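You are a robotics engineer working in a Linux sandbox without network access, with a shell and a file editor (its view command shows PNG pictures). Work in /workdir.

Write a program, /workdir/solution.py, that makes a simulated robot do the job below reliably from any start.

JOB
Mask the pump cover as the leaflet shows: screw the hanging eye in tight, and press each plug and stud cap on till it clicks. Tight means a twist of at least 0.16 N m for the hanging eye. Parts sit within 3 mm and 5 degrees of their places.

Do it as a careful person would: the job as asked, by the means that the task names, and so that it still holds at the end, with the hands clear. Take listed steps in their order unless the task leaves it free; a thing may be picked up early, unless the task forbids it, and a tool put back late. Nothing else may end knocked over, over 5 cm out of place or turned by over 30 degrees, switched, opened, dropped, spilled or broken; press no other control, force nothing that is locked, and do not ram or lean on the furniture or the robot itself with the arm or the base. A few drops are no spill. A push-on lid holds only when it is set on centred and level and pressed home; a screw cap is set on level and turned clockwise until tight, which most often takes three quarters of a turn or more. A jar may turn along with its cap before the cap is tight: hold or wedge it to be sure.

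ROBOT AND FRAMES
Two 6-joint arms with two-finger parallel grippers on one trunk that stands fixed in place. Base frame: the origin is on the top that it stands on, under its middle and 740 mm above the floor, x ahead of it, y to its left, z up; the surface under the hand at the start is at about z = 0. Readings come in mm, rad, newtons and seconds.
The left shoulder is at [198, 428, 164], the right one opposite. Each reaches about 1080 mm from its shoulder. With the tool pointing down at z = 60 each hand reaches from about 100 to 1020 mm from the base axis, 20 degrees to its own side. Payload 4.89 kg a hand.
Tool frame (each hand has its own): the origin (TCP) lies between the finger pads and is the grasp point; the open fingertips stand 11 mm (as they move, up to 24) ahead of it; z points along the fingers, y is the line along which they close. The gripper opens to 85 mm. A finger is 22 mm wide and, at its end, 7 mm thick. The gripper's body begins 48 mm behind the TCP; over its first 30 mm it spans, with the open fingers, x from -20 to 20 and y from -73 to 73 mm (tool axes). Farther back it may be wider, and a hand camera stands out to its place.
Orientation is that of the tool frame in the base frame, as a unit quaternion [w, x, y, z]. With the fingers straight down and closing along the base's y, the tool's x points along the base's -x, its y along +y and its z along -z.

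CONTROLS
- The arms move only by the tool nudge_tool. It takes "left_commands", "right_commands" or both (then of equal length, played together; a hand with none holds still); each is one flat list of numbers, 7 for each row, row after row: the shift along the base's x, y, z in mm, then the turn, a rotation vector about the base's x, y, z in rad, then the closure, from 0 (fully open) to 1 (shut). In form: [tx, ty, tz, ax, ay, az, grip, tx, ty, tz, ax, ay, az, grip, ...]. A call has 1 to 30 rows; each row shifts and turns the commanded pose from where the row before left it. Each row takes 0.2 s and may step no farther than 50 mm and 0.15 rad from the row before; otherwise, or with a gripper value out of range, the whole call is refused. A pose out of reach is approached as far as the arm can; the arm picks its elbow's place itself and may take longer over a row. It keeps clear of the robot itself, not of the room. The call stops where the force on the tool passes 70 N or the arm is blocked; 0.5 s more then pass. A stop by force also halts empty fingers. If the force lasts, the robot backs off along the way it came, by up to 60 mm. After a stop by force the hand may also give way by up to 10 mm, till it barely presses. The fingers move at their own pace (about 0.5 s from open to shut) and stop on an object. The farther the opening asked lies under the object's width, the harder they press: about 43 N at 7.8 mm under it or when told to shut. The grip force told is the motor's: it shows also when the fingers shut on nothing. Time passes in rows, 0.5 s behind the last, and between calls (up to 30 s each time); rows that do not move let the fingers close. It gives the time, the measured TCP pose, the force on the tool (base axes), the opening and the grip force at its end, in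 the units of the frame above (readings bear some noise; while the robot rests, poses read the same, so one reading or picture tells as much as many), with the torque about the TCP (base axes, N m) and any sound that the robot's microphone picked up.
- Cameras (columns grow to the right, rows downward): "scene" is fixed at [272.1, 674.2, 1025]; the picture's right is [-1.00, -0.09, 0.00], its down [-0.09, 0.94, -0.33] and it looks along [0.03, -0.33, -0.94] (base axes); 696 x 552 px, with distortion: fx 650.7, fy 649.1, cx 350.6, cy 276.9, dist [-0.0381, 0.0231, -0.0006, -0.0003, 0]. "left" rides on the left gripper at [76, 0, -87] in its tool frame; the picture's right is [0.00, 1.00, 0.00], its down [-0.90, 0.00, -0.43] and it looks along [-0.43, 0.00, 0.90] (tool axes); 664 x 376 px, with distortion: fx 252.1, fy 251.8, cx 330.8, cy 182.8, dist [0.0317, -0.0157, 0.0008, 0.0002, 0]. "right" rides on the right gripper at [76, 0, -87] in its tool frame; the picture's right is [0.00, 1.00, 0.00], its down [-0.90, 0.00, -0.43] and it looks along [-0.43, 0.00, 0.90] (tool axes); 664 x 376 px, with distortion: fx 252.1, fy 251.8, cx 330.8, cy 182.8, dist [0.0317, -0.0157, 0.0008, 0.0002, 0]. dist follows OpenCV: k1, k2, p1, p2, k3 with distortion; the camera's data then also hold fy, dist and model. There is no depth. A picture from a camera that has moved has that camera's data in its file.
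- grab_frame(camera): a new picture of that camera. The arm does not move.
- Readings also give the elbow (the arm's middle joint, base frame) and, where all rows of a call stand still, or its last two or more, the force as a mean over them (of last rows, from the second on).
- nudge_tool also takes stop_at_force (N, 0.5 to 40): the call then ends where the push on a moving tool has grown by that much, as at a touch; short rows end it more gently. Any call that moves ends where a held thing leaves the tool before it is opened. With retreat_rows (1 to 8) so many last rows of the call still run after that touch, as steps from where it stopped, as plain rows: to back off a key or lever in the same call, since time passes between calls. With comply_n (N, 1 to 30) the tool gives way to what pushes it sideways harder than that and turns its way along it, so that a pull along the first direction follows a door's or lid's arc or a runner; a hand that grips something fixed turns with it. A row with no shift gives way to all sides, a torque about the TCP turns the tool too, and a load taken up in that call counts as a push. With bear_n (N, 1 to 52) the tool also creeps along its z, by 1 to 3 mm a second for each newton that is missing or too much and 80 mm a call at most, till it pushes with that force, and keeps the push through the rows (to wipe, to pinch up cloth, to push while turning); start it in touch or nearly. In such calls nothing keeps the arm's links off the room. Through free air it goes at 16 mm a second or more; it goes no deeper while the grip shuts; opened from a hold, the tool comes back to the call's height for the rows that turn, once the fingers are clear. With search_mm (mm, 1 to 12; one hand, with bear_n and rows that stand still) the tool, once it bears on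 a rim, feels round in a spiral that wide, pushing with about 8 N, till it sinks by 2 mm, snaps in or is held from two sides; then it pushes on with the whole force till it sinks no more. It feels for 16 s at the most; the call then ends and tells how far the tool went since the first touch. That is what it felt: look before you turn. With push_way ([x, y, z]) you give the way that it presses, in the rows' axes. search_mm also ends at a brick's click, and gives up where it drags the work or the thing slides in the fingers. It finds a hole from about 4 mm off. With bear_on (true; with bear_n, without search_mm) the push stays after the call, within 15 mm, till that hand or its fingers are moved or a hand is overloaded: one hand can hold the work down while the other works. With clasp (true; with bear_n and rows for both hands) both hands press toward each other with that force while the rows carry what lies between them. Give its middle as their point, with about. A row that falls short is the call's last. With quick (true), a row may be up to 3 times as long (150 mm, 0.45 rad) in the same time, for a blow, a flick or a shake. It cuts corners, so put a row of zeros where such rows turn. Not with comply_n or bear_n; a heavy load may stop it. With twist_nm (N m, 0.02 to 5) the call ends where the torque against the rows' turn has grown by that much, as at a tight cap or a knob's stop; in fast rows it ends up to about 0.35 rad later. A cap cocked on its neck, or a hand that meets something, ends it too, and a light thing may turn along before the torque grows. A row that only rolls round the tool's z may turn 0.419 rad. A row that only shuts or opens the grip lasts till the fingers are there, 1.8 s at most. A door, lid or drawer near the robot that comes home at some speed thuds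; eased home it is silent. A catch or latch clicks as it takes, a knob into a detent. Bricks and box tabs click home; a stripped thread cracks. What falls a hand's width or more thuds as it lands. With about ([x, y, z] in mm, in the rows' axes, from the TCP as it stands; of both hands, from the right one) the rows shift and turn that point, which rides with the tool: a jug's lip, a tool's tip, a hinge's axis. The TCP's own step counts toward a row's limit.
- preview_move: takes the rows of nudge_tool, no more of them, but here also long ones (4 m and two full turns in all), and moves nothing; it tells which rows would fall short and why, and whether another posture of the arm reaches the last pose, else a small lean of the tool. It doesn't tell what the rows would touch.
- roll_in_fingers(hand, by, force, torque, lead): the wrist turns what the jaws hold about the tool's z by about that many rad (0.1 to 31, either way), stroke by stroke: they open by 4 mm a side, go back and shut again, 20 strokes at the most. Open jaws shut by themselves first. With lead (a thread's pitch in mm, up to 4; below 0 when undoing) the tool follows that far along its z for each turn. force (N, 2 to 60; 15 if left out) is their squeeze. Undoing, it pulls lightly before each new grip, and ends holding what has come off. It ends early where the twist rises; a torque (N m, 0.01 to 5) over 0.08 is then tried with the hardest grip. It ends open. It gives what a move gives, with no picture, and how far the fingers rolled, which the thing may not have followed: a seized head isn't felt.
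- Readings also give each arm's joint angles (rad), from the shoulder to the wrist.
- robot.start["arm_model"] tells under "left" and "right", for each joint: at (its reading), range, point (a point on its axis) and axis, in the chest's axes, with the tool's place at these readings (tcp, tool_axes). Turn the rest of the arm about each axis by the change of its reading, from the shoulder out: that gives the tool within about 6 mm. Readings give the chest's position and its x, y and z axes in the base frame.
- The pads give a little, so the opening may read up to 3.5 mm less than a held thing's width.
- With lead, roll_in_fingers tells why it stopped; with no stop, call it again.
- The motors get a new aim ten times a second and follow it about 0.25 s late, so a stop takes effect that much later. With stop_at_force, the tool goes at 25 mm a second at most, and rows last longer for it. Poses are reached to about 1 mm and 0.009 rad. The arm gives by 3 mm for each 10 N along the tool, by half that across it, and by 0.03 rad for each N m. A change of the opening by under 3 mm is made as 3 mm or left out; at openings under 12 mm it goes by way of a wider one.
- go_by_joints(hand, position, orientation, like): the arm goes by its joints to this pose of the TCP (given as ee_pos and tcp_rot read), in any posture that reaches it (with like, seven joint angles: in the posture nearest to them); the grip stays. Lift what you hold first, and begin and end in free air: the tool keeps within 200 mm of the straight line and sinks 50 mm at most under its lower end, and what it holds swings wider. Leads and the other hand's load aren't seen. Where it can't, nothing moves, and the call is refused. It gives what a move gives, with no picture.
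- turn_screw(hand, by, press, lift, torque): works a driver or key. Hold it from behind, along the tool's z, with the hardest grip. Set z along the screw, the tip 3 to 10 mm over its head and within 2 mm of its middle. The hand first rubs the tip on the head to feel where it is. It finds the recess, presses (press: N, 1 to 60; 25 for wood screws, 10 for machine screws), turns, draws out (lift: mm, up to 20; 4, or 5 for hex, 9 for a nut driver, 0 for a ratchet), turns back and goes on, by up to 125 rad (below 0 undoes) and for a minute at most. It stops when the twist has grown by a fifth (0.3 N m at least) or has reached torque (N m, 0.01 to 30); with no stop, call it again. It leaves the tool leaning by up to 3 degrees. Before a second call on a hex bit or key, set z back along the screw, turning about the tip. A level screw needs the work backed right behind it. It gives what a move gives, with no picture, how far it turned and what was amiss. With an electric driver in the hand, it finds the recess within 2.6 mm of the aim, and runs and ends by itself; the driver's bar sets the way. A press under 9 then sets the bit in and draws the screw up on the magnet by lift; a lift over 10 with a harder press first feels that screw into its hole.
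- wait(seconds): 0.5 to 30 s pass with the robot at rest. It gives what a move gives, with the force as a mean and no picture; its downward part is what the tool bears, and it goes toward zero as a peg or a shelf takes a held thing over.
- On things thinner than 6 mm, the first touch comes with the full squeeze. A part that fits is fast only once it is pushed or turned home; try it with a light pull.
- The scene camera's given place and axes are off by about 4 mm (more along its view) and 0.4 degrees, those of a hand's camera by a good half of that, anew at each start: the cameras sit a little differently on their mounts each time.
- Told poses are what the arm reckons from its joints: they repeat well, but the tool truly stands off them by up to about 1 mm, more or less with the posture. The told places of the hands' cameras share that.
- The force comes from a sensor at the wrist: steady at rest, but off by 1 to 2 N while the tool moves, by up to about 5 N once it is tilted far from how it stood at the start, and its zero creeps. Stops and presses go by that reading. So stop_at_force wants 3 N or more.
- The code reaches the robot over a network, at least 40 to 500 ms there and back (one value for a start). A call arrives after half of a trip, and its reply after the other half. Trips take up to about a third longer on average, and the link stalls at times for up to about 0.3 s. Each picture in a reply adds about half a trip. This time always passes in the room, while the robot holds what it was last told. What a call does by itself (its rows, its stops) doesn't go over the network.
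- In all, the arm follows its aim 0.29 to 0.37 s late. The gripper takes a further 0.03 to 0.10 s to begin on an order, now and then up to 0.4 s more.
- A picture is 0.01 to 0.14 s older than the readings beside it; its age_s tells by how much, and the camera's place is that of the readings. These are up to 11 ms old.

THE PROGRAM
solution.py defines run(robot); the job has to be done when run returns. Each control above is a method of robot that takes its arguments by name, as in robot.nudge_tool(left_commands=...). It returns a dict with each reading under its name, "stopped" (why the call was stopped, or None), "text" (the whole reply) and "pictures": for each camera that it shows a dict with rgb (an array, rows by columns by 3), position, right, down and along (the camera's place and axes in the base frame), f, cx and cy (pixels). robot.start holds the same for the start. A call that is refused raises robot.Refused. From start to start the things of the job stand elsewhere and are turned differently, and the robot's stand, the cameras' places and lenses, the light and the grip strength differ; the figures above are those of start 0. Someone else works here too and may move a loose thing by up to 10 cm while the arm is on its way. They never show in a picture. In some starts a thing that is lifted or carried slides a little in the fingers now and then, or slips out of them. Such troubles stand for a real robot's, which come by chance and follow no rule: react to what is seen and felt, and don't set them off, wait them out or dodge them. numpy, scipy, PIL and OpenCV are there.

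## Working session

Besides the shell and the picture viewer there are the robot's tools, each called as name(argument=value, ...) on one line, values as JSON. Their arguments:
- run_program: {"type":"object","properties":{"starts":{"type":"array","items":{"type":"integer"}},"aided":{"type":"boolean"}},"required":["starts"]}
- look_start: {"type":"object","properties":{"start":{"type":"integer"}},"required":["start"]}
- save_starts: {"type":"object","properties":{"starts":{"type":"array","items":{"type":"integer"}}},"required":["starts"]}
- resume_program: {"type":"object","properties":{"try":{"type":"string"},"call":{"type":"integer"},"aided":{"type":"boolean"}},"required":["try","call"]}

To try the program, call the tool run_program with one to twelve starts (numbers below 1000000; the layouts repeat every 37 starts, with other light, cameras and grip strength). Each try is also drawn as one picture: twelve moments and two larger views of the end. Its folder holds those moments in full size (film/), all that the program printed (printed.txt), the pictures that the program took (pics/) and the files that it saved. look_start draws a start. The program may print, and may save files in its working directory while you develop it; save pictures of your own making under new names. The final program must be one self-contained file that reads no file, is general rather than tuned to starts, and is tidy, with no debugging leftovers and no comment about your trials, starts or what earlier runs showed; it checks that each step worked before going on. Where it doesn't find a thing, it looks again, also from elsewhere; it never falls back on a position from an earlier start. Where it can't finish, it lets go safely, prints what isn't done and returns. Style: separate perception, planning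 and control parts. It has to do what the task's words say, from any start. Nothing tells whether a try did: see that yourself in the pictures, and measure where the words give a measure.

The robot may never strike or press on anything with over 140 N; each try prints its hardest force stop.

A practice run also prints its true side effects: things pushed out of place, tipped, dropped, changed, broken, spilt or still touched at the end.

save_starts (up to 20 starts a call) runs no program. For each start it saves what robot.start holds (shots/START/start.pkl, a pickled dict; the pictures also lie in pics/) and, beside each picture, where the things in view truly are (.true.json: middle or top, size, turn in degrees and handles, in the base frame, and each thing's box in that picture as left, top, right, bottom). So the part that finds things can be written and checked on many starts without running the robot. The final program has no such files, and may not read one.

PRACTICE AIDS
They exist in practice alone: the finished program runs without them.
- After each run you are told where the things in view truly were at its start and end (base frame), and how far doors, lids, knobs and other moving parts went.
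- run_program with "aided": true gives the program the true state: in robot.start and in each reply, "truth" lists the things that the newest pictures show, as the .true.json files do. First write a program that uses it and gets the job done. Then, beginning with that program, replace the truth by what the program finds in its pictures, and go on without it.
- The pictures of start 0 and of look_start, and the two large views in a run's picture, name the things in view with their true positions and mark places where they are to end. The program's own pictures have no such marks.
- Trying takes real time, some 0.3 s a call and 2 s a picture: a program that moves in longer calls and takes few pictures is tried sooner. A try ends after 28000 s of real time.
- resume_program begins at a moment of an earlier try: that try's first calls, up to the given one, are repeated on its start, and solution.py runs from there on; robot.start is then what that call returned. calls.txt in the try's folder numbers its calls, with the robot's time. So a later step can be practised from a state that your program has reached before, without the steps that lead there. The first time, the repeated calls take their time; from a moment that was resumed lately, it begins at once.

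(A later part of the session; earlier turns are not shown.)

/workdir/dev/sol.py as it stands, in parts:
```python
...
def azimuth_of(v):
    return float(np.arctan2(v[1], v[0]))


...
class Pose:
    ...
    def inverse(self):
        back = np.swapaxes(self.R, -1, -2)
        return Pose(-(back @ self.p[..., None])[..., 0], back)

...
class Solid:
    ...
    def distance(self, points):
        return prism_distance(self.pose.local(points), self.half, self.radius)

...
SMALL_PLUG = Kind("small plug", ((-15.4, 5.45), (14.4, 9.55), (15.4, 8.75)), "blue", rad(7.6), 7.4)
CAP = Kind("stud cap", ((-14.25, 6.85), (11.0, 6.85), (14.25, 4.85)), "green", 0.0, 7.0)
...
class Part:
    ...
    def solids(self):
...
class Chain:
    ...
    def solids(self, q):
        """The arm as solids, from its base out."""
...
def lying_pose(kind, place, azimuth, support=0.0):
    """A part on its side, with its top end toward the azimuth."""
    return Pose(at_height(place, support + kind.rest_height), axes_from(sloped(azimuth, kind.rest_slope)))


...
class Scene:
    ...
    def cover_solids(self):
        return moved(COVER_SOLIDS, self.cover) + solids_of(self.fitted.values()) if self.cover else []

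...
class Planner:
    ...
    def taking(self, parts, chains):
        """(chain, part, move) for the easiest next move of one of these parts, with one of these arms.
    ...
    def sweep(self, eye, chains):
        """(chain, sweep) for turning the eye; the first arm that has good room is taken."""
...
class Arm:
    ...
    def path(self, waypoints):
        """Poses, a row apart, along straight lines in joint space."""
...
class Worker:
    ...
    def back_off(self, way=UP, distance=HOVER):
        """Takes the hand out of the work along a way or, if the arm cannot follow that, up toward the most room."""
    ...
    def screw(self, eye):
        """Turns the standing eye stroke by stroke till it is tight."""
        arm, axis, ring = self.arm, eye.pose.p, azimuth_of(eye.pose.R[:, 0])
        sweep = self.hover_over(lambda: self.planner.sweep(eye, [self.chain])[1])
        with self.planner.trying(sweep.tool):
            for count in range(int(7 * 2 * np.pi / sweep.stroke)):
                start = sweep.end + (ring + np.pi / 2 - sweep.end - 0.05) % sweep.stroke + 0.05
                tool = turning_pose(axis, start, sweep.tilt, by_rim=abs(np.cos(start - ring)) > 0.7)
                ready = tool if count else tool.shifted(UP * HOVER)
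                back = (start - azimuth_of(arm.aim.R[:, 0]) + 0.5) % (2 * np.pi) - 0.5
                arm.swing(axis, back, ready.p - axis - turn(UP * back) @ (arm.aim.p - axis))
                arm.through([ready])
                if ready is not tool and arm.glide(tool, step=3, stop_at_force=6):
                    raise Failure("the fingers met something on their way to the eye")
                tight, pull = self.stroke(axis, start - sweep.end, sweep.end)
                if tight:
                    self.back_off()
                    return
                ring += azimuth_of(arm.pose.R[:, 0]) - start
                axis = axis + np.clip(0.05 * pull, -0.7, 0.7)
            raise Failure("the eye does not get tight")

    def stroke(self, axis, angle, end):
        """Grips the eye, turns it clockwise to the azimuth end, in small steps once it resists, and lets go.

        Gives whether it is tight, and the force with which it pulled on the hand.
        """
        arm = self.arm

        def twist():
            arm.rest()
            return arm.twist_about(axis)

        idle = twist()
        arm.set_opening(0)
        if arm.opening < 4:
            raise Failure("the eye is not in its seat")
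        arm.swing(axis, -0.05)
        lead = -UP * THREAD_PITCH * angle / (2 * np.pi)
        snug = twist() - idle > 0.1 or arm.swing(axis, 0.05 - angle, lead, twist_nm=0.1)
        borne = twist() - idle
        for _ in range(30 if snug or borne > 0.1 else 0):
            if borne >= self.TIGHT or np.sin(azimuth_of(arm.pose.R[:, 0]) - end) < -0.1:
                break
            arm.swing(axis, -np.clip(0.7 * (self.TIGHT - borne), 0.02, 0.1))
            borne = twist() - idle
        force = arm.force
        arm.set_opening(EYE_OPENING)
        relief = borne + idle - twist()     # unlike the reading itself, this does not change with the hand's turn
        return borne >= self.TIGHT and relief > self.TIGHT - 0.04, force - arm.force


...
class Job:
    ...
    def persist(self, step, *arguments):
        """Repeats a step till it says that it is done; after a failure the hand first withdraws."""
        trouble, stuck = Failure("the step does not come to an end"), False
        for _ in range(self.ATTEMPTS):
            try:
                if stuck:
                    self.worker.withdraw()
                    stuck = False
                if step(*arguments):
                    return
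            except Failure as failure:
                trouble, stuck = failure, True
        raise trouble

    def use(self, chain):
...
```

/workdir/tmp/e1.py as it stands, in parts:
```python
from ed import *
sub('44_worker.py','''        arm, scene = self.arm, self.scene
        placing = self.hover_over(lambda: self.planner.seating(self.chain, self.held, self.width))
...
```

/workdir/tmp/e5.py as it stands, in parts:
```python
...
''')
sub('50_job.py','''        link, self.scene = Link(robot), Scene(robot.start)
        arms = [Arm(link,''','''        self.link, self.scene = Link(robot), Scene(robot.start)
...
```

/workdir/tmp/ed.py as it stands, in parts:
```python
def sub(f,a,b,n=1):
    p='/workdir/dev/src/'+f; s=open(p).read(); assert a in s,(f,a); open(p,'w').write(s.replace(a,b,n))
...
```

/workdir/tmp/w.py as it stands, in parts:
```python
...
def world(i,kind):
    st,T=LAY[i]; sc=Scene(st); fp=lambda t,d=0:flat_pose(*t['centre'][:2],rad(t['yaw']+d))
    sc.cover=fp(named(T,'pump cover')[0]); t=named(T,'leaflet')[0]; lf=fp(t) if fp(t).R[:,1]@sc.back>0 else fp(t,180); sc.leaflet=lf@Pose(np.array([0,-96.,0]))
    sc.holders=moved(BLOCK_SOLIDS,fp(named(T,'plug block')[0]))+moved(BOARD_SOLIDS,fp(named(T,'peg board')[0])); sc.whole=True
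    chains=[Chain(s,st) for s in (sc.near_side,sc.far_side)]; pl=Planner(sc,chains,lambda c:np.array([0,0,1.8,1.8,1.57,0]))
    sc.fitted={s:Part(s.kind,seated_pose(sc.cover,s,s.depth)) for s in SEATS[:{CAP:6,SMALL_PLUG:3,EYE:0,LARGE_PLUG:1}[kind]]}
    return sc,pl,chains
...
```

```bash
cd /workdir/tmp && export OMP_NUM_THREADS=1 && cat > e40.py <<'EOF'
from ed import *
sub('50_job.py','''            except Failure as failure:
                trouble, stuck = failure, True
''','''            except Failure as failure:
                print(f"Setback: {failure}.")
                trouble, stuck = failure, True
''')
sub('44_worker.py','''                tight, pull = self.stroke(axis, start - sweep.end, sweep.end)
                if tight:
                    self.back_off()
''','''                twist, pull = self.stroke(axis, start - sweep.end, sweep.end)
                if twist > self.TIGHT - 0.04:
                    print(f"The hanging eye is tight, at {twist:.2f} N m.")
                    self.back_off()
''')
sub('44_worker.py','''        Gives whether it is tight, and the force with which it pulled on the hand.
''','''        Gives the twist that it has stood (0 while it still turns), and the force with which it pulled on the hand.
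''')
sub('44_worker.py','''        return borne >= self.TIGHT and relief > self.TIGHT - 0.04, force - arm.force
''','''        return relief if borne >= self.TIGHT else 0.0, force - arm.force
''')
EOF
python3 e40.py && cd .. && python3 dev/build.py x_record.py && cat > tmp/m5.py <<'EOF'
import sys; sys.path.insert(0,'/workdir/tmp')
from w import *
import sol
def settle(rng,sc,kind):
    """a pose on the plate, pushed into contact"""
    obst=[s for s in sc.cover_solids()[1:]]; 
    def gap(x,y,a):
        P=lying_pose(kind,sc.cover([x,y,0]),a,12.2); pts=np.vstack([s.mesh for s in Part(kind,P).solids()])
        return min(s.distance(pts).min() for s in obst),P
    while True:
        x,y,a=rng.choice([-1,1])*rng.uniform(15,65),rng.uniform(-40,40),rng.uniform(0,7)
        if gap(x,y,a)[0]>0: break
    tx=np.sign(x)*39
    for k in range(300):
        d=rng.normal(0,[1,1,.08]); n=(x+d[0],y+d[1],a+d[2])
        if np.hypot(n[0]-tx,n[1])<np.hypot(x-tx,y) and gap(*n)[0]>0: x,y,a=n
        if k>40 and rng.random()<.008: break
    return gap(x,y,a)[1]
if __name__=='__main__':
    rng=np.random.default_rng(1); out=[]
    for n in range(60):
        i=int(rng.integers(37)); kind=[CAP,CAP,SMALL_PLUG][n%3]; sc,pl,ch=world(i,kind); P=settle(rng,sc,kind); part=Part(kind,P,1.,1.); sc.loose=[part]; t0=time.time()
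        try: c,_,m=pl.taking([part],ch); r=type(m).__name__+('D' if getattr(m,'direct',0) else '')
        except Failure: r='NONE'
        L=sc.cover.inverse()@P; print(i,kind.colour,L.p[:2].round(),round(np.degrees(azimuth_of(L.axis))),r,round(time.time()-t0),flush=True); out.append((i,kind.name,P.p,P.R,r))
        pickle.dump(out,open('/workdir/tmp/nook.pkl','wb'))
EOF
nohup python3 tmp/m5.py > tmp/m5.out 2>&1 &
sleep 45; cat /workdir/tmp/m5.out
```

```text
17 green [-40.  12.] 178 NONE 40
```

run_program(starts=[112,113,114,115,116,117,118,119,120,121,122,123], aided=true)

```text
start 112: the program ran to its end; ended at 1085 s after 672 calls; force stops 0; side effects: none; picture: runs/039_start112/film.png
truly, at the start (base frame, mm): pump cover middle [332.0, 190.0, 25.0], turned 129.0 degrees; large plug middle [457.0, 269.0, 17.0], turned 113.0 degrees; small plug middle [356.0, 357.0, 7.0], turned 5.0 degrees; small plug middle [207.0, 317.0, 7.0], turned -70.0 degrees; stud cap middle [126.0, 178.0, 7.0], turned 21.0 degrees; stud cap middle [217.0, 271.0, 7.0], turned -111.0 degrees; stud cap middle [120.0, 226.0, 7.0], turned -132.0 degrees; stud cap middle [288.0, 367.0, 7.0], turned -89.0 degrees; hanging eye middle [427.0, 415.0, 8.0], turned 96.0 degrees; leaflet middle [504.0, -2.0, 133.0], turned -136.0 degrees
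truly, at the end (base frame, mm): pump cover middle [332.0, 191.0, 25.0], turned 129.0 degrees; large plug middle [341.0, 198.0, 53.0], turned 93.0 degrees; small plug middle [289.0, 244.0, 42.0], turned 49.0 degrees; small plug middle [375.0, 138.0, 42.0], turned -179.0 degrees; stud cap middle [238.0, 226.0, 30.0], turned 115.0 degrees; stud cap middle [318.0, 290.0, 30.0], turned 96.0 degrees; stud cap middle [426.0, 156.0, 30.0], turned 70.0 degrees; stud cap middle [346.0, 92.0, 30.0], turned -122.0 degrees; hanging eye middle [291.0, 158.0, 45.0], turned -35.0 degrees; plug block middle [534.0, 388.0, 11.0], turned -145.0 degrees; peg board middle [159.0, 103.0, 11.0], turned -135.0 degrees; leaflet middle [504.0, -2.0, 133.0], turned -136.0 degrees
Setback: the part slipped out of the fingers.
The hanging eye is tight, at 0.25 N m.
Setback: the part slipped out of the fingers.
wall 1282 cpu 151 calls 673 failures ['back_off the part slipped out of the fingers', 'hover_over the part slipped out of the fingers']

start 113: the program ran to its end; ended at 1143 s after 553 calls; force stops 0; side effects: none; picture: runs/039_start113/film.png
truly, at the start (base frame, mm): pump cover middle [286.0, 193.0, 25.0], turned -135.0 degrees; large plug middle [216.0, 309.0, 17.0], turned 153.0 degrees; small plug middle [455.0, 557.0, 7.0], turned 43.0 degrees; small plug middle [529.0, 414.0, 7.0], turned -16.0 degrees; stud cap middle [146.0, 169.0, 7.0], turned -118.0 degrees; stud cap middle [410.0, 169.0, 7.0], turned 37.0 degrees; stud cap middle [108.0, -30.0, 7.0], turned -119.0 degrees; stud cap middle [80.0, 58.0, 19.0], turned 76.0 degrees; hanging eye middle [312.0, 381.0, 8.0], turned 57.0 degrees; leaflet middle [521.0, 37.0, 133.0], turned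 -127.0 degrees; plug block middle [363.0, 448.0, 11.0], turned -124.0 degrees
truly, at the end (base frame, mm): pump cover middle [286.0, 194.0, 25.0], turned -136.0 degrees; large plug middle [277.0, 203.0, 53.0], turned 122.0 degrees; small plug middle [237.0, 146.0, 42.0], turned -60.0 degrees; small plug middle [334.0, 242.0, 42.0], turned 71.0 degrees; stud cap middle [312.0, 291.0, 30.0], turned -129.0 degrees; stud cap middle [260.0, 97.0, 30.0], turned -77.0 degrees; stud cap middle [189.0, 170.0, 30.0], turned -168.0 degrees; stud cap middle [383.0, 218.0, 30.0], turned 9.0 degrees; hanging eye middle [322.0, 157.0, 45.0], turned -167.0 degrees; peg board middle [63.0, 117.0, 11.0], turned -134.0 degrees; leaflet middle [521.0, 37.0, 133.0], turned -127.0 degrees; plug block middle [363.0, 448.0, 11.0], turned -124.0 degrees
The hanging eye is tight, at 0.25 N m.
wall 1220 cpu 122 calls 554 failures []

start 114: the program ran to its end; ended at 1286 s after 770 calls; force stops 0; side effects: none; picture: runs/039_start114/film.png
truly, at the start (base frame, mm): pump cover middle [277.0, 255.0, 25.0], turned 43.0 degrees; large plug middle [590.0, 423.0, 17.0], turned -156.0 degrees; small plug middle [511.0, 332.0, 7.0], turned -116.0 degrees; small plug middle [498.0, 471.0, 7.0], turned -2.0 degrees; stud cap middle [322.0, 147.0, 7.0], turned 118.0 degrees; stud cap middle [126.0, 313.0, 7.0], turned 14.0 degrees; stud cap middle [213.0, 354.0, 7.0], turned -2.0 degrees; stud cap middle [67.0, 243.0, 19.0], turned -110.0 degrees; hanging eye middle [296.0, 577.0, 8.0], turned 151.0 degrees; leaflet middle [523.0, 88.0, 133.0], turned -151.0 degrees; plug block middle [360.0, 519.0, 11.0], turned -116.0 degrees
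truly, at the end (base frame, mm): pump cover middle [276.0, 255.0, 25.0], turned 43.0 degrees; large plug middle [284.0, 246.0, 53.0], turned 172.0 degrees; small plug middle [226.0, 209.0, 42.0], turned -85.0 degrees; small plug middle [326.0, 301.0, 42.0], turned 58.0 degrees; stud cap middle [374.0, 276.0, 30.0], turned -95.0 degrees; stud cap middle [305.0, 351.0, 30.0], turned 2.0 degrees; stud cap middle [247.0, 159.0, 30.0], turned -53.0 degrees; stud cap middle [178.0, 234.0, 30.0], turned -63.0 degrees; hanging eye middle [241.0, 293.0, 45.0], turned -128.0 degrees; leaflet middle [523.0, 88.0, 133.0], turned -151.0 degrees; peg board middle [45.0, 190.0, 11.0], turned -164.0 degrees; plug block middle [360.0, 519.0, 11.0], turned -116.0 degrees
The hanging eye is tight, at 0.26 N m.
Setback: the part has slid in the fingers.
Setback: the part slipped out of the fingers.
wall 1448 cpu 203 calls 771 failures ['stand_in_seat the part has slid in the fingers', 'hover_over the part slipped out of the fingers']

start 115: the program ran to its end; ended at 1546 s after 793 calls; force stops 0; side effects: none; picture: runs/039_start115/film.png
truly, at the start (base frame, mm): pump cover middle [272.0, -270.0, 25.0], turned -45.0 degrees; large plug middle [-37.0, -155.0, 17.0], turned -119.0 degrees; small plug middle [313.0, -138.0, 7.0], turned 59.0 degrees; small plug middle [184.0, 14.0, 7.0], turned -177.0 degrees; stud cap middle [552.0, -461.0, 7.0], turned 162.0 degrees; stud cap middle [242.0, -434.0, 7.0], turned 169.0 degrees; stud cap middle [114.0, -278.0, 7.0], turned 132.0 degrees; stud cap middle [204.0, -360.0, 7.0], turned -18.0 degrees; hanging eye middle [97.0, -124.0, 25.0], turned 104.0 degrees; leaflet middle [575.0, -147.0, 133.0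], turned -32.0 degrees; plug block middle [128.0, -127.0, 11.0], turned -45.0 degrees; peg board middle [428.0, -442.0, 11.0], turned -45.0 degrees
truly, at the end (base frame, mm): pump cover middle [271.0, -270.0, 25.0], turned -44.0 degrees; large plug middle [263.0, -279.0, 53.0], turned 148.0 degrees; small plug middle [320.0, -317.0, 42.0], turned 73.0 degrees; small plug middle [222.0, -223.0, 42.0], turned 116.0 degrees; stud cap middle [298.0, -366.0, 30.0], turned -71.0 degrees; stud cap middle [174.0, -247.0, 30.0], turned 63.0 degrees; stud cap middle [369.0, -293.0, 30.0], turned -77.0 degrees; stud cap middle [245.0, -174.0, 30.0], turned 120.0 degrees; hanging eye middle [307.0, -233.0, 45.0], turned -106.0 degrees; plug block middle [128.0, -128.0, 11.0], turned -45.0 degrees; leaflet middle [575.0, -147.0, 133.0], turned -32.0 degrees; peg board middle [428.0, -442.0, 11.0], turned -45.0 degrees
The hanging eye is tight, at 0.24 N m.
Setback: the part slipped out of the fingers.
Setback: the small plug does not stand in its seat.
wall 1778 cpu 358 calls 794 failures ['hover_over the part slipped out of the fingers', 'fit_next the small plug does not stand in its seat']

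start 116: the program ran to its end; ended at 967 s after 625 calls; force stops 0; side effects: none; picture: runs/039_start116/film.png
truly, at the start (base frame, mm): pump cover middle [313.0, 204.0, 25.0], turned -130.0 degrees; large plug middle [488.0, 262.0, 17.0], turned 178.0 degrees; small plug middle [326.0, 468.0, 7.0], turned -114.0 degrees; small plug middle [308.0, 397.0, 7.0], turned -85.0 degrees; stud cap middle [177.0, -47.0, 7.0], turned 39.0 degrees; stud cap middle [119.0, 175.0, 7.0], turned 84.0 degrees; stud cap middle [112.0, 137.0, 15.0], turned 131.0 degrees; hanging eye middle [550.0, 407.0, 8.0], turned -172.0 degrees; leaflet middle [576.0, 80.0, 133.0], turned -129.0 degrees; plug block middle [455.0, 386.0, 11.0], turned -140.0 degrees
truly, at the end (base frame, mm): pump cover middle [313.0, 204.0, 25.0], turned -130.0 degrees; large plug middle [304.0, 212.0, 53.0], turned 153.0 degrees; small plug middle [357.0, 257.0, 42.0], turned 76.0 degrees; small plug middle [270.0, 152.0, 42.0], turned 144.0 degrees; stud cap middle [298.0, 106.0, 30.0], turned -82.0 degrees; stud cap middle [329.0, 303.0, 30.0], turned 18.0 degrees; stud cap middle [219.0, 171.0, 30.0], turned -71.0 degrees; stud cap middle [408.0, 238.0, 30.0], turned 66.0 degrees; hanging eye middle [353.0, 171.0, 45.0], turned -177.0 degrees; plug block middle [455.0, 386.0, 11.0], turned -140.0 degrees; peg board middle [133.0, 66.0, 11.0], turned -139.0 degrees; leaflet middle [576.0, 80.0, 133.0], turned -129.0 degrees
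The hanging eye is tight, at 0.24 N m.
Setback: the part slipped out of the fingers.
wall 1171 cpu 142 calls 626 failures ['hover_over the part slipped out of the fingers']

start 117: the program ran to its end; ended at 946 s after 528 calls; force stops 0; side effects: none; picture: runs/039_start117/film.png
truly, at the start (base frame, mm): pump cover middle [266.0, -274.0, 25.0], turned -45.0 degrees; large plug middle [216.0, -396.0, 17.0], turned -173.0 degrees; small plug middle [223.0, -85.0, 7.0], turned 161.0 degrees; small plug middle [130.0, 11.0, 7.0], turned 118.0 degrees; stud cap middle [453.0, -311.0, 7.0], turned 108.0 degrees; stud cap middle [468.0, -362.0, 19.0], turned -17.0 degrees; stud cap middle [426.0, -256.0, 7.0], turned -31.0 degrees; stud cap middle [364.0, -525.0, 7.0], turned 50.0 degrees; hanging eye middle [312.0, -131.0, 8.0], turned 122.0 degrees; leaflet middle [464.0, -30.0, 133.0], turned -42.0 degrees; peg board middle [482.0, -441.0, 11.0], turned -38.0 degrees
truly, at the end (base frame, mm): pump cover middle [264.0, -274.0, 25.0], turned -44.0 degrees; large plug middle [256.0, -283.0, 53.0], turned -173.0 degrees; small plug middle [313.0, -321.0, 42.0], turned -98.0 degrees; small plug middle [215.0, -227.0, 42.0], turned 71.0 degrees; stud cap middle [167.0, -251.0, 30.0], turned 120.0 degrees; stud cap middle [237.0, -178.0, 30.0], turned 76.0 degrees; stud cap middle [291.0, -370.0, 30.0], turned -29.0 degrees; stud cap middle [361.0, -297.0, 30.0], turned -71.0 degrees; hanging eye middle [300.0, -237.0, 45.0], turned -106.0 degrees; plug block middle [120.0, -134.0, 11.0], turned -45.0 degrees; leaflet middle [464.0, -30.0, 133.0], turned -42.0 degrees; peg board middle [482.0, -441.0, 11.0], turned -38.0 degrees
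The hanging eye is tight, at 0.23 N m.
Setback: the fingers missed the stud cap.
wall 1022 cpu 103 calls 529 failures ['pick the fingers missed the stud cap']

start 118: the program ran to its end; ended at 878 s after 550 calls; force stops 0; side effects: none; picture: runs/039_start118/film.png
truly, at the start (base frame, mm): pump cover middle [247.0, 248.0, 25.0], turned -135.0 degrees; large plug middle [325.0, 161.0, 17.0], turned 75.0 degrees; small plug middle [333.0, 427.0, 7.0], turned 21.0 degrees; small plug middle [385.0, 582.0, 7.0], turned -63.0 degrees; stud cap middle [108.0, -25.0, 7.0], turned -144.0 degrees; stud cap middle [201.0, 366.0, 7.0], turned -2.0 degrees; stud cap middle [165.0, 9.0, 7.0], turned -165.0 degrees; stud cap middle [280.0, 108.0, 7.0], turned 118.0 degrees; hanging eye middle [576.0, 361.0, 8.0], turned -133.0 degrees; leaflet middle [432.0, -6.0, 133.0], turned -120.0 degrees; plug block middle [449.0, 378.0, 11.0], turned -135.0 degrees; peg board middle [88.0, 103.0, 11.0], turned -135.0 degrees
truly, at the end (base frame, mm): pump cover middle [248.0, 248.0, 25.0], turned -135.0 degrees; large plug middle [239.0, 257.0, 53.0], turned 107.0 degrees; small plug middle [296.0, 296.0, 42.0], turned 41.0 degrees; small plug middle [200.0, 200.0, 42.0], turned -174.0 degrees; stud cap middle [151.0, 223.0, 30.0], turned -57.0 degrees; stud cap middle [345.0, 273.0, 30.0], turned 75.0 degrees; stud cap middle [223.0, 151.0, 30.0], turned -57.0 degrees; stud cap middle [272.0, 345.0, 30.0], turned 52.0 degrees; hanging eye middle [285.0, 212.0, 45.0], turned 136.0 degrees; peg board middle [88.0, 103.0, 11.0], turned -135.0 degrees; leaflet middle [432.0, -6.0, 133.0], turned -120.0 degrees; plug block middle [449.0, 378.0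, 11.0], turned -135.0 degrees
The hanging eye is tight, at 0.23 N m.
wall 1010 cpu 94 calls 551 failures []

start 119: the program ran to its end; ended at 952 s after 559 calls; force stops 0; side effects: none; picture: runs/039_start119/film.png
truly, at the start (base frame, mm): pump cover middle [283.0, -212.0, 25.0], turned -45.0 degrees; large plug middle [13.0, -133.0, 17.0], turned 139.0 degrees; small plug middle [85.0, -227.0, 7.0], turned -16.0 degrees; small plug middle [175.0, -349.0, 7.0], turned -81.0 degrees; stud cap middle [227.0, -296.0, 7.0], turned -44.0 degrees; stud cap middle [558.0, -356.0, 7.0], turned 9.0 degrees; stud cap middle [484.0, -395.0, 19.0], turned 147.0 degrees; stud cap middle [381.0, -491.0, 7.0], turned 162.0 degrees; hanging eye middle [346.0, -100.0, 8.0], turned 33.0 degrees; leaflet middle [488.0, -10.0, 133.0], turned -37.0 degrees; peg board middle [432.0, -397.0, 11.0], turned -56.0 degrees
truly, at the end (base frame, mm): pump cover middle [282.0, -212.0, 25.0], turned -45.0 degrees; large plug middle [274.0, -221.0, 53.0], turned 147.0 degrees; small plug middle [331.0, -260.0, 42.0], turned -110.0 degrees; small plug middle [234.0, -164.0, 42.0], turned -75.0 degrees; stud cap middle [257.0, -115.0, 30.0], turned 163.0 degrees; stud cap middle [307.0, -309.0, 30.0], turned -76.0 degrees; stud cap middle [379.0, -237.0, 30.0], turned -70.0 degrees; stud cap middle [185.0, -188.0, 30.0], turned 166.0 degrees; hanging eye middle [319.0, -175.0, 45.0], turned -96.0 degrees; peg board middle [434.0, -397.0, 11.0], turned -56.0 degrees; leaflet middle [488.0, -10.0, 133.0], turned -37.0 degrees; plug block middle [120.0, -64.0, 11.0], turned -45.0 degrees
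The hanging eye is tight, at 0.26 N m.
wall 1007 cpu 97 calls 560 failures []

start 120: the program ran to its end; ended at 1040 s after 607 calls; force stops 0; side effects: none; picture: runs/039_start120/film.png
truly, at the start (base frame, mm): pump cover middle [239.0, 316.0, 25.0], turned -116.0 degrees; large plug middle [483.0, 555.0, 17.0], turned -127.0 degrees; small plug middle [479.0, 350.0, 7.0], turned 16.0 degrees; small plug middle [305.0, 533.0, 7.0], turned -55.0 degrees; stud cap middle [280.0, 139.0, 7.0], turned -172.0 degrees; stud cap middle [72.0, 228.0, 14.0], turned 103.0 degrees; stud cap middle [143.0, 109.0, 7.0], turned -57.0 degrees; stud cap middle [105.0, 2.0, 7.0], turned -135.0 degrees; hanging eye middle [576.0, 428.0, 8.0], turned -17.0 degrees; leaflet middle [382.0, 38.0, 133.0], turned -131.0 degrees
truly, at the end (base frame, mm): pump cover middle [239.0, 316.0, 25.0], turned -116.0 degrees; large plug middle [228.0, 321.0, 53.0], turned -33.0 degrees; small plug middle [209.0, 255.0, 42.0], turned -111.0 degrees; small plug middle [269.0, 377.0, 42.0], turned 33.0 degrees; stud cap middle [247.0, 216.0, 30.0], turned 2.0 degrees; stud cap middle [323.0, 371.0, 30.0], turned -131.0 degrees; stud cap middle [155.0, 261.0, 30.0], turned -74.0 degrees; stud cap middle [231.0, 416.0, 30.0], turned -10.0 degrees; hanging eye middle [286.0, 293.0, 45.0], turned -33.0 degrees; plug block middle [431.0, 446.0, 11.0], turned -135.0 degrees; peg board middle [86.0, 152.0, 11.0], turned -142.0 degrees; leaflet middle [382.0, 38.0, 133.0], turned -131.0 degrees
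The hanging eye is tight, at 0.24 N m.
wall 1165 cpu 116 calls 608 failures []

start 121: the program ran to its end; ended at 882 s after 571 calls; force stops 0; side effects: none; picture: runs/039_start121/film.png
truly, at the start (base frame, mm): pump cover middle [283.0, -212.0, 25.0], turned -45.0 degrees; large plug middle [148.0, 93.0, 17.0], turned 83.0 degrees; small plug middle [30.0, -257.0, 7.0], turned 93.0 degrees; small plug middle [404.0, -161.0, 7.0], turned 17.0 degrees; stud cap middle [258.0, -348.0, 7.0], turned 128.0 degrees; stud cap middle [205.0, -287.0, 7.0], turned 172.0 degrees; stud cap middle [334.0, -407.0, 7.0], turned -31.0 degrees; stud cap middle [548.0, -367.0, 7.0], turned 165.0 degrees; hanging eye middle [111.0, -213.0, 8.0], turned 13.0 degrees; leaflet middle [456.0, 17.0, 133.0], turned -56.0 degrees; plug block middle [120.0, -64.0, 11.0], turned -45.0 degrees
truly, at the end (base frame, mm): pump cover middle [283.0, -213.0, 25.0], turned -45.0 degrees; large plug middle [274.0, -221.0, 53.0], turned 81.0 degrees; small plug middle [331.0, -261.0, 42.0], turned 40.0 degrees; small plug middle [234.0, -164.0, 42.0], turned 69.0 degrees; stud cap middle [307.0, -309.0, 30.0], turned -21.0 degrees; stud cap middle [258.0, -116.0, 30.0], turned 110.0 degrees; stud cap middle [186.0, -188.0, 30.0], turned 119.0 degrees; stud cap middle [379.0, -237.0, 30.0], turned -72.0 degrees; hanging eye middle [319.0, -176.0, 45.0], turned -109.0 degrees; plug block middle [120.0, -64.0, 11.0], turned -45.0 degrees; leaflet middle [456.0, 17.0, 133.0], turned -56.0 degrees; peg board middle [428.0, -371.0, 11.0], turned -45.0 degrees
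The hanging eye is tight, at 0.23 N m.
wall 1004 cpu 104 calls 572 failures []

start 122: the program ran to its end; ended at 1186 s after 709 calls; force stops 0; side effects: none; picture: runs/039_start122/film.png
truly, at the start (base frame, mm): pump cover middle [274.0, 344.0, 25.0], turned 140.0 degrees; large plug middle [570.0, 490.0, 17.0], turned -167.0 degrees; small plug middle [430.0, 205.0, 7.0], turned 103.0 degrees; small plug middle [244.0, 198.0, 7.0], turned 30.0 degrees; stud cap middle [151.0, 30.0, 7.0], turned -161.0 degrees; stud cap middle [163.0, 101.0, 7.0], turned -77.0 degrees; hanging eye middle [507.0, 341.0, 8.0], turned 109.0 degrees; leaflet middle [526.0, 65.0, 133.0], turned -129.0 degrees; plug block middle [431.0, 445.0, 11.0], turned -135.0 degrees
truly, at the end (base frame, mm): pump cover middle [274.0, 344.0, 25.0], turned 140.0 degrees; large plug middle [282.0, 353.0, 53.0], turned 152.0 degrees; small plug middle [222.0, 387.0, 42.0], turned -48.0 degrees; small plug middle [326.0, 300.0, 42.0], turned -150.0 degrees; stud cap middle [307.0, 249.0, 30.0], turned -106.0 degrees; stud cap middle [241.0, 438.0, 30.0], turned -41.0 degrees; stud cap middle [373.0, 327.0, 30.0], turned 90.0 degrees; stud cap middle [175.0, 360.0, 30.0], turned -68.0 degrees; hanging eye middle [241.0, 304.0, 45.0], turned -150.0 degrees; plug block middle [431.0, 445.0, 11.0], turned -135.0 degrees; peg board middle [70.0, 142.0, 11.0], turned -120.0 degrees; leaflet middle [526.0, 65.0, 133.0], turned -129.0 degrees
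The hanging eye is tight, at 0.23 N m.
wall 1284 cpu 133 calls 710 failures []

start 123: the program ran to its end; ended at 803 s after 528 calls; force stops 0; side effects: none; picture: runs/039_start123/film.png
truly, at the start (base frame, mm): pump cover middle [283.0, 212.0, 25.0], turned -135.0 degrees; large plug middle [590.0, 334.0, 17.0], turned 2.0 degrees; small plug middle [242.0, 348.0, 7.0], turned 19.0 degrees; small plug middle [467.0, 196.0, 7.0], turned -172.0 degrees; stud cap middle [232.0, 58.0, 7.0], turned 117.0 degrees; stud cap middle [390.0, 177.0, 7.0], turned 179.0 degrees; stud cap middle [164.0, -60.0, 7.0], turned -66.0 degrees; hanging eye middle [408.0, 411.0, 36.0], turned -47.0 degrees; leaflet middle [534.0, 19.0, 133.0], turned -122.0 degrees; plug block middle [416.0, 371.0, 11.0], turned -135.0 degrees; peg board middle [124.0, 67.0, 11.0], turned -135.0 degrees
truly, at the end (base frame, mm): pump cover middle [283.0, 212.0, 25.0], turned -135.0 degrees; large plug middle [274.0, 221.0, 53.0], turned -37.0 degrees; small plug middle [331.0, 260.0, 42.0], turned 46.0 degrees; small plug middle [234.0, 164.0, 42.0], turned -150.0 degrees; stud cap middle [307.0, 309.0, 30.0], turned 67.0 degrees; stud cap middle [186.0, 188.0, 30.0], turned 161.0 degrees; stud cap middle [258.0, 115.0, 30.0], turned -86.0 degrees; stud cap middle [379.0, 237.0, 30.0], turned 73.0 degrees; hanging eye middle [319.0, 175.0, 45.0], turned -98.0 degrees; peg board middle [124.0, 67.0, 11.0], turned -135.0 degrees; leaflet middle [534.0, 19.0, 133.0], turned -122.0 degrees; plug block middle [415.0, 370.0, 11.0], turned -134.0 degrees
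The hanging eye is tight, at 0.25 N m.
Setback: the large plug has moved.
wall 852 cpu 75 calls 529 failures ['reach_for the large plug has moved']
```

```bash
cd /workdir && cat tmp/m5.out | tr '\n' ';'
```

```text
17 green [-40.  12.] 178 NONE 40;11 green [38. 12.] 179 NONE 32;15 blue [-38.  15.] 180 NONE 127;32 green [-27.  25.] -64 Shove 76;21 green [-39.  12.] 180 NONE 48;23 blue [-38.  21.] 88 Shove 21;25 green [ 44. -23.] -17 NONE 21;0 green [ 37. -19.] -90 NONE 15;35 blue [ 45. -20.] -138 NONE 17;8 green [ 43. -23.] -154 NONE 18;36 green [38. 15.] 11 NONE 18;3 blue [-40.  21.] 91 Shove 22;12 green [ 39. -19.] 90 NONE 19;30 green [-45. -21.] -130 NONE 22;34 blue [ 42. -23.] 83 NONE 23;17 green [40. 13.] 177 NONE 21;14 green [-40.  12.] -179 NONE 32;0 blue [ 46. -18.] 171 NONE 32;2 green [-45. -18.] 153 NONE 34;15 green [-43.  15.] -11 NONE 50;26 blue [-51. -23.] -160 Shove 35;5 green [39. 12.] 0 NONE 42;13 green [-43.  15.] 167 NONE 47;6 blue [-43.  17.] 160 NONE 53;33 green [ 46. -20.] -85 NONE 34;19 green [-42.  19.] 91 Shove 29;13 blue [48. 18.] -168 Shove 24;16 green [-47.  20.] 91 Shove 27;4 green [-44. -15.] -166 NONE 31;33 blue [36. 20.] -161 Shove 25;14 green [-38.  12.] 180 NONE 54;19 green [ 39. -19.] 90 NONE 51;34 blue [-40. -24.] 137 NONE 52;17 green [ 41. -20.] -134 NONE 43;21 green [54. 19.] -168 Shove 34;23 blue [ 45. -19.] 167 NONE 32;2 green [-44.  20.] 162 Shove 27;18 green [ 44. -19.] 34 NONE 31;25 blue [38. 14.] 8 NONE 26;28 green [39. 12.] 1 NONE 21;18 green [39. 12.] -180 NONE 31;24 blue [ 47. -21.] 169 NONE 31;31 green [-26.  23.] 178 Shove 28;32 green [-34.  15.] 9 NONE 33;11 blue [ 38. -21.] -88 NONE 25;11 green [-40.  21.] -132 Shove 20;16 green [-35.  20.] 95 Shove 22;10 blue [38. 19.] 153 NONE 35;33 green [46. 16.] -160 Shove 16;27 green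 [-39.  13.] 3 NONE 21;24 blue [-41.  23.] -120 Shove 19;33 green [-37.  18.] -5 Shove 17;20 green [-39.  12.] -179 NONE 21;3 blue [ 49. -21.] -47 NONE 27;8 green [-44. -21.] 71 Grasp 19;28 green [40. 12.] 179 NONE 19;26 blue [-42.  17.] 162 NONE 24;17 green [40. 13.] 4 NONE 20;12 green [31. 17.] 164 NONE 19;5 blue [ 43. -22.] 98 NONE 22;
```

```bash
cd /workdir && grep -B7 -A5 "does not stand" runs/039_start115/trace.txt | cut -c1-200; echo; grep -B4 -A5 "missed" runs/039_start117/trace.txt | cut -c1-200; echo; cat dev/x_drag.py | head -30; cat runs/035_start*/printed.txt | cut -c1-200 | head -30
```

```text
[332] taking right <blue [ 459.9 -283.     7.4] az149 el8 s0.82 l0.63> direct tilt45 slant37 w19/31 m15.9 
[340] pick w17.6 
[340] seating [ 324.1 -332.2   69.8] m5.4 lean-37 seat3 
[343] fit_cover d[ 0.1 -0.5 -0. ] 0.10 s0.65 n240 
[345] lead_in True off[-1.4  0.4  3.5] F[-0.7 -0.9  0.8] 
[354] fit_cover d[ 0.  -0.1 -0. ] 0.02 s0.75 n493 
[354] standing_part None 
[354] !! fit_next the small plug does not stand in its seat
[365] review  
[374] review  
[374] inspect <blue [ 316.1 -283.7   19.4] az-134 el8 s0.72 l0.61> 
[374] taking right <blue [ 316.1 -283.7   19.4] az-134 el8 s0.72 l0.61> SHOVE [ 319.6 -270.9   50. ] by[17.4 -4.7  0. ] lean33 m58.0 (16s)
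[383] review  

[322] taking right <green [ 425.7 -256.2    7. ] az-32 el0 s0.90 l0.62> direct tilt-45 slant45 w14/26 m15.7 (9s)
[331] review  
[331] inspect <green [ 426.  -256.2    7. ] az-31 el0 s0.93 l0.63> 
[331] taking right <green [ 426.  -256.2    7. ] az-31 el0 s0.93 l0.63> direct tilt-45 slant45 w14/26 m15.7 
[336] !! pick the fingers missed the stud cap
[340] taking right <green [ 426.  -256.2    7. ] az-31 el0 s0.93 l0.63> direct tilt45 slant45 w14/26 m15.7 (9s)
[349] review  
[358] review  
[358] inspect <green [ 476.2 -259.5    7. ] az-14 el0 s0.92 l0.64> 
[358] taking right <green [ 476.2 -259.5    7. ] az-14 el0 s0.92 l0.64> direct tilt-32 slant58 w14/26 m15.2 

def run(robot):
    np.set_printoptions(precision=0,suppress=True)
    job=Job(robot); job.far.arm.glide(job.far.arm.aim.shifted(UP * max(400 - job.far.arm.pose.p[2], 0)), step=15); job.far.park(); job.survey()
    w=job.worker; arm=w.arm; sc=job.scene
    def truth(part,p):
        r=job.link.ask('grab_frame',camera=arm.side); T=[np.array(t['centre']) for t in r['truth'] if t['name']==part.kind.name]
        return min(T,key=lambda c:norm(c-p)) if T else np.zeros(3)
    k=int(robot.start['right_ee_pos'][0])
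    for part in list(sc.loose):
        if not part.clear: continue
        k+=1; skew=(0,90,45)[k%3]; force=(5,10)[k//3%2]
        balls=part_balls(part.kind); tops=part.pose(balls[:,:3])+np.outer(balls[:,3],UP); top=tops[tops[:,2]>tops[:,2].max()-.5].mean(0)
        if part.kind is LARGE_PLUG: top=part.pose(UP*16.5)
        S=job.planner._solids(w.chain,part); ways=[40*heading(azimuth_of(part.pose.axis)+rad(a)) for a in (skew,-skew,180+skew,180-skew)]
        way=max(ways,key=lambda d:min(s.distance(part.pose.p+d) for s in S[1:]+w.chain.solids(arm.joints)[:1]))
        sp=Space(w.chain,S,0); P=[p for p in pressings(w.chain,S,top)[:24] if sp.shaft_room(Pose.row([p.tool.shifted(way)]))[0]>1]
        if not P: continue
        try:
            tool=w.hover_over(lambda:job.planner._handiest(w.chain,P)).tool; a=truth(part,part.pose.p)
            arm.glide(tool.shifted(UP*9),step=5,stop_at_force=6); arm.rest(); idle=arm.force
            arm.glide(tool.shifted(-4*UP),step=.8,stop_at_force=4); f0=arm.force-idle; z0=arm.pose.p
            arm.glide(arm.aim.shifted(way),step=2,bear_n=force,push_way=[0,0,-1]); f1=arm.force-idle; z1=arm.pose.p; st=job.link.reading['stopped']
            w.back_off(); arm.set_opening(60); b=truth(part,a+way)
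            print(part.kind.colour,'skew',skew,'N',force,'way',way,'tool',z1-z0,'part',b-a,f0,f1,st)
        except Failure as e: print(e); w.withdraw()
steel skew 45 N 5 way [-32.  24.   0.] tool [-32.  23.  -6.] part [-32.  26.   0.] [ 0. -0.  0.] [ 0. -1.  0.] None
red skew 0 N 10 way [-40.   0.   0.] tool [-40.   0.   3.] part [-28.  -1.   0.] [-0. -0.  0.] [-2.  0.  3.] None
blue skew 90 N 10 way [ 39. -10.   0.] tool [ 38. -10.  -9.] part [17. -4.  1.] [0. 0. 2.] [ 1. -0.  1.] None
green skew 0 N 5 way [-37. -14.   0.] tool [-37. -14.  -8.] part [-2. -2.  0.] [ 1. -0.  2.] [ 1. -0.  0.] None
a move fell short: out of reach
a move fell short: out of reach
green skew 0 N 10 way [13. 38.  0.] tool [14. 37. -7.] part [ 8. 14.  8.] [0. 1. 1.] [-2. -2. 12.] None
a move fell short: out of reach
red skew 0 N 10 way [-40.   0.   0.] tool [-40.  -0.  -3.] part [-28.   5.   0.] [-0. -1.  0.] [-0. -0.  0.] None
blue skew 90 N 10 way [ 32. -23.   0.] tool [ 31. -24. -16.] part [11. -9.  1.] [ 0. -0.  1.] [0. 1. 1.] None
blue skew 45 N 10 way [18. 36.  0.] tool [ 16.  35. -19.] part [8. 5. 1.] [-0.  0.  1.] [-2. -1.  4.] None
green skew 0 N 5 way [40. -1.  0.] tool [ 40.   0. -18.] part [ 0. -7.  0.] [ 0. -1.  2.] [-1. -0.  0.] None
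green skew 90 N 5 way [ 35. -20.   0.] tool [ 35. -18.  -6.] part [17. -8.  0.] [1. 0. 1.] [-0.  0. -1.] None
green skew 0 N 10 way [32. 24.  0.] tool [14. 11. -1.] part [ 7. -3.  0.] [0. 1. 0.] [-1.  0. -0.] stopped in row 13 (left hand): the force on the tool passed its limit at 70 N (the readings are from 
steel skew 90 N 10 way [-36.  17.   0.] tool [-34.  16. -20.] part [0. 4. 0.] [-0.  0.  1.] [ 5. -6. 13.] None
red skew 45 N 10 way [ 28. -28.   0.] tool [ 29. -28.  -0.] part [ 17. -23.   0.] [0. 0. 1.] [ 2. -1.  6.] None
blue skew 0 N 5 way [-28.  29.   0.] tool [-27.  30. -14.] part [2. 2. 0.] [-0. -0.  1.] [-1.  0. -0.] None
blue skew 90 N 5 way [ 37. -15.   0.] tool [ 35. -15. -18.] part [ 1. -1.  0.] [ 0. -0.  1.] [-4.  2.  7.] None
green skew 45 N 5 way [-34.  21.   0.] tool [-34.  23. -14.] part [-13.   5.   0.] [ 0. -0.  2.] [ 0. -0. -0.] None
green skew 45 N 10 way [-12. -38.   0.] tool [-12. -38.  -6.] part [-11. -13.   0.] [ 0. -1.  1.] [0. 0. 0.] None
```

```bash
cd /workdir && grep -A22 "SHOVE" runs/039_start115/trace.txt | grep -v review | cut -c1-200 | head -22; grep -n "slipped" -B3 runs/039_start115/trace.txt | cut -c1-180; cat tmp/a3.py; python3 tmp/a3.py 039_115 336 348 right
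```

```text
[374] taking right <blue [ 316.1 -283.7   19.4] az-134 el8 s0.72 l0.61> SHOVE [ 319.6 -270.9   50. ] by[17.4 -4.7  0. ] lean33 m58.0 (16s)
[383] inspect <blue [ 316.  -283.5   19.4] az-135 el8 s0.68 l0.61> 
[383] taking right <blue [ 316.  -283.5   19.4] az-135 el8 s0.68 l0.61> SHOVE [ 319.5 -270.6   50. ] by[17.4 -4.7  0. ] lean33 m58.0 (10s)
[390] shove None 
[399] inspect <blue [ 316.1 -283.6   19.4] az-134 el8 s0.72 l0.61> 
[399] taking right <blue [ 316.1 -283.6   19.4] az-134 el8 s0.72 l0.61> SHOVE [ 321. -268.   47.] by[17.4 -4.7  0. ] lean44 m57.6 (16s)
[408] inspect <blue [ 316.1 -283.5   19.4] az-134 el8 s0.71 l0.61> 
[408] taking right <blue [ 316.1 -283.5   19.4] az-134 el8 s0.71 l0.61> SHOVE [ 321. -268.   47.] by[17.4 -4.7  0. ] lean44 m57.6 (11s)
[415] shove None 
[424] inspect <blue [ 318.5 -283.5   19.4] az-138 el8 s0.70 l0.64> 
[424] taking right <blue [ 318.5 -283.5   19.4] az-138 el8 s0.70 l0.64> SHOVE [ 314.4 -275.5   51.1] by[17.4 -4.7  0. ] lean31 m58.2 (15s)
[433] inspect <blue [ 318.4 -283.6   19.4] az-137 el8 s0.74 l0.64> 
[433] taking right <blue [ 318.4 -283.6   19.4] az-137 el8 s0.74 l0.64> SHOVE [ 314.4 -275.7   51.1] by[17.4 -4.7  0. ] lean31 m58.3 (11s)
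[441] shove None 
[450] inspect <blue [ 319.1 -284.7   19.4] az-137 el8 s0.70 l0.62> 
[450] taking right <blue [ 319.1 -284.7   19.4] az-137 el8 s0.70 l0.62> SHOVE [ 317.  -268.5   47.2] by[17.4 -4.7  0. ] lean29 m57.9 (18s)
[459] inspect <blue [ 318.9 -284.6   19.4] az-137 el8 s0.70 l0.63> 
[459] taking right <blue [ 318.9 -284.6   19.4] az-137 el8 s0.70 l0.63> SHOVE [ 316.8 -268.4   47.2] by[17.4 -4.7  0. ] lean29 m57.9 (18s)
[466] shove None 
[475] inspect <blue [ 323.2 -286.2   19.4] az-153 el8 s0.69 l0.64> 
[475] taking right <blue [ 323.2 -286.2   19.4] az-153 el8 s0.69 l0.64> SHOVE [ 348.8 -291.9   42.7] by[-4.7 17.4  0. ] lean32 m58.7 (24s)
[484] inspect <blue [ 323.4 -286.1   19.4] az-153 el8 s0.72 l0.64> 
58-[269] taking right <blue [ 312.7 -138.     7.4] az-51 el8 s0.74 l0.63> direct tilt-24 slant58 w19/31 m14.0 
59-[277] pick w18.0 
60-[277] seating [ 336.9 -312.3   64.7] m4.7 lean58 seat3 
61:[279] !! hover_over the part slipped out of the fingers
import sys; sys.path.insert(0,'/workdir/dev')
from ana import *
R=Run(sys.argv[1]); lo,hi=int(sys.argv[2]),int(sys.argv[3])
for i in range(lo,hi+1):
    n,a,r=R.log[i]
    if n=='grab_frame': print(i,'pic'); continue
    if n=='preview_move': continue
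    side=([k.split('_')[0] for k in a if 'commands' in k] or [sys.argv[4] if len(sys.argv)>4 else 'left'])[0]
    rows=np.reshape(a.get(side+'_commands',[0]*7),(-1,7)); o={k:v for k,v in a.items() if 'commands' not in k}
    heard=[l for l in r['text'].splitlines() if l.startswith('heard')]
    print(i,f"t{r['time']:.1f}",n[:5],len(rows),rows[:,:3].sum(0).round(1),f'rot{np.degrees(norm(rows[:,3:6],axis=1).sum()):.0f}',o or '',np.array(r[side+'_ee_pos']),'F',np.array(r[side+'_ft_force']),'w',r[side+'_gripper_width'],(r['stopped'] or '')[:50],*heard)
336 pic
337 t593.0 nudge 10 [ -0.  -0. -45.] rot0 {'stop_at_force': 6} [ 441.9 -271.9   26. ] F [2.5 1.3 0. ] w 31.3 
338 t594.2 nudge 1 [0. 0. 0.] rot0  [ 441.9 -271.9   26.1] F [2.7 1.3 0.1] w 17.6 
340 t596.5 nudge 6 [ 0.  0. 45.] rot0  [ 441.6 -272.2   70.9] F [ 2.7  1.  -0.3] w 17.6 
342 t600.8 nudge 15 [-117.6  -60.    43.8] rot95  [ 325.7 -332.2  115.2] F [-0.8 -1.4 -0.1] w 17.6 
343 pic
344 t603.9 nudge 9 [ -1.6   0.  -33.4] rot0 {'stop_at_force': 6} [ 322.6 -331.8   81.4] F [-1.  -1.1  0.6] w 18.4 
345 t607.3 nudge 16 [  0.   0. -12.] rot0 {'stop_at_force': 4} [ 322.7 -331.8   73.3] F [-0.7 -0.9  0.8] w 18.4 stopped in row 14 (right hand): the force on the t
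346 t608.6 nudge 1 [0. 0. 0.] rot0  [ 322.7 -331.8   73.3] F [-1.2 -0.9  0.9] w 28.8 
348 t610.9 nudge 6 [ 0.  0. 45.] rot0  [ 322.5 -331.7  118.2] F [-1.  -0.6 -0.1] w 28.8 
```

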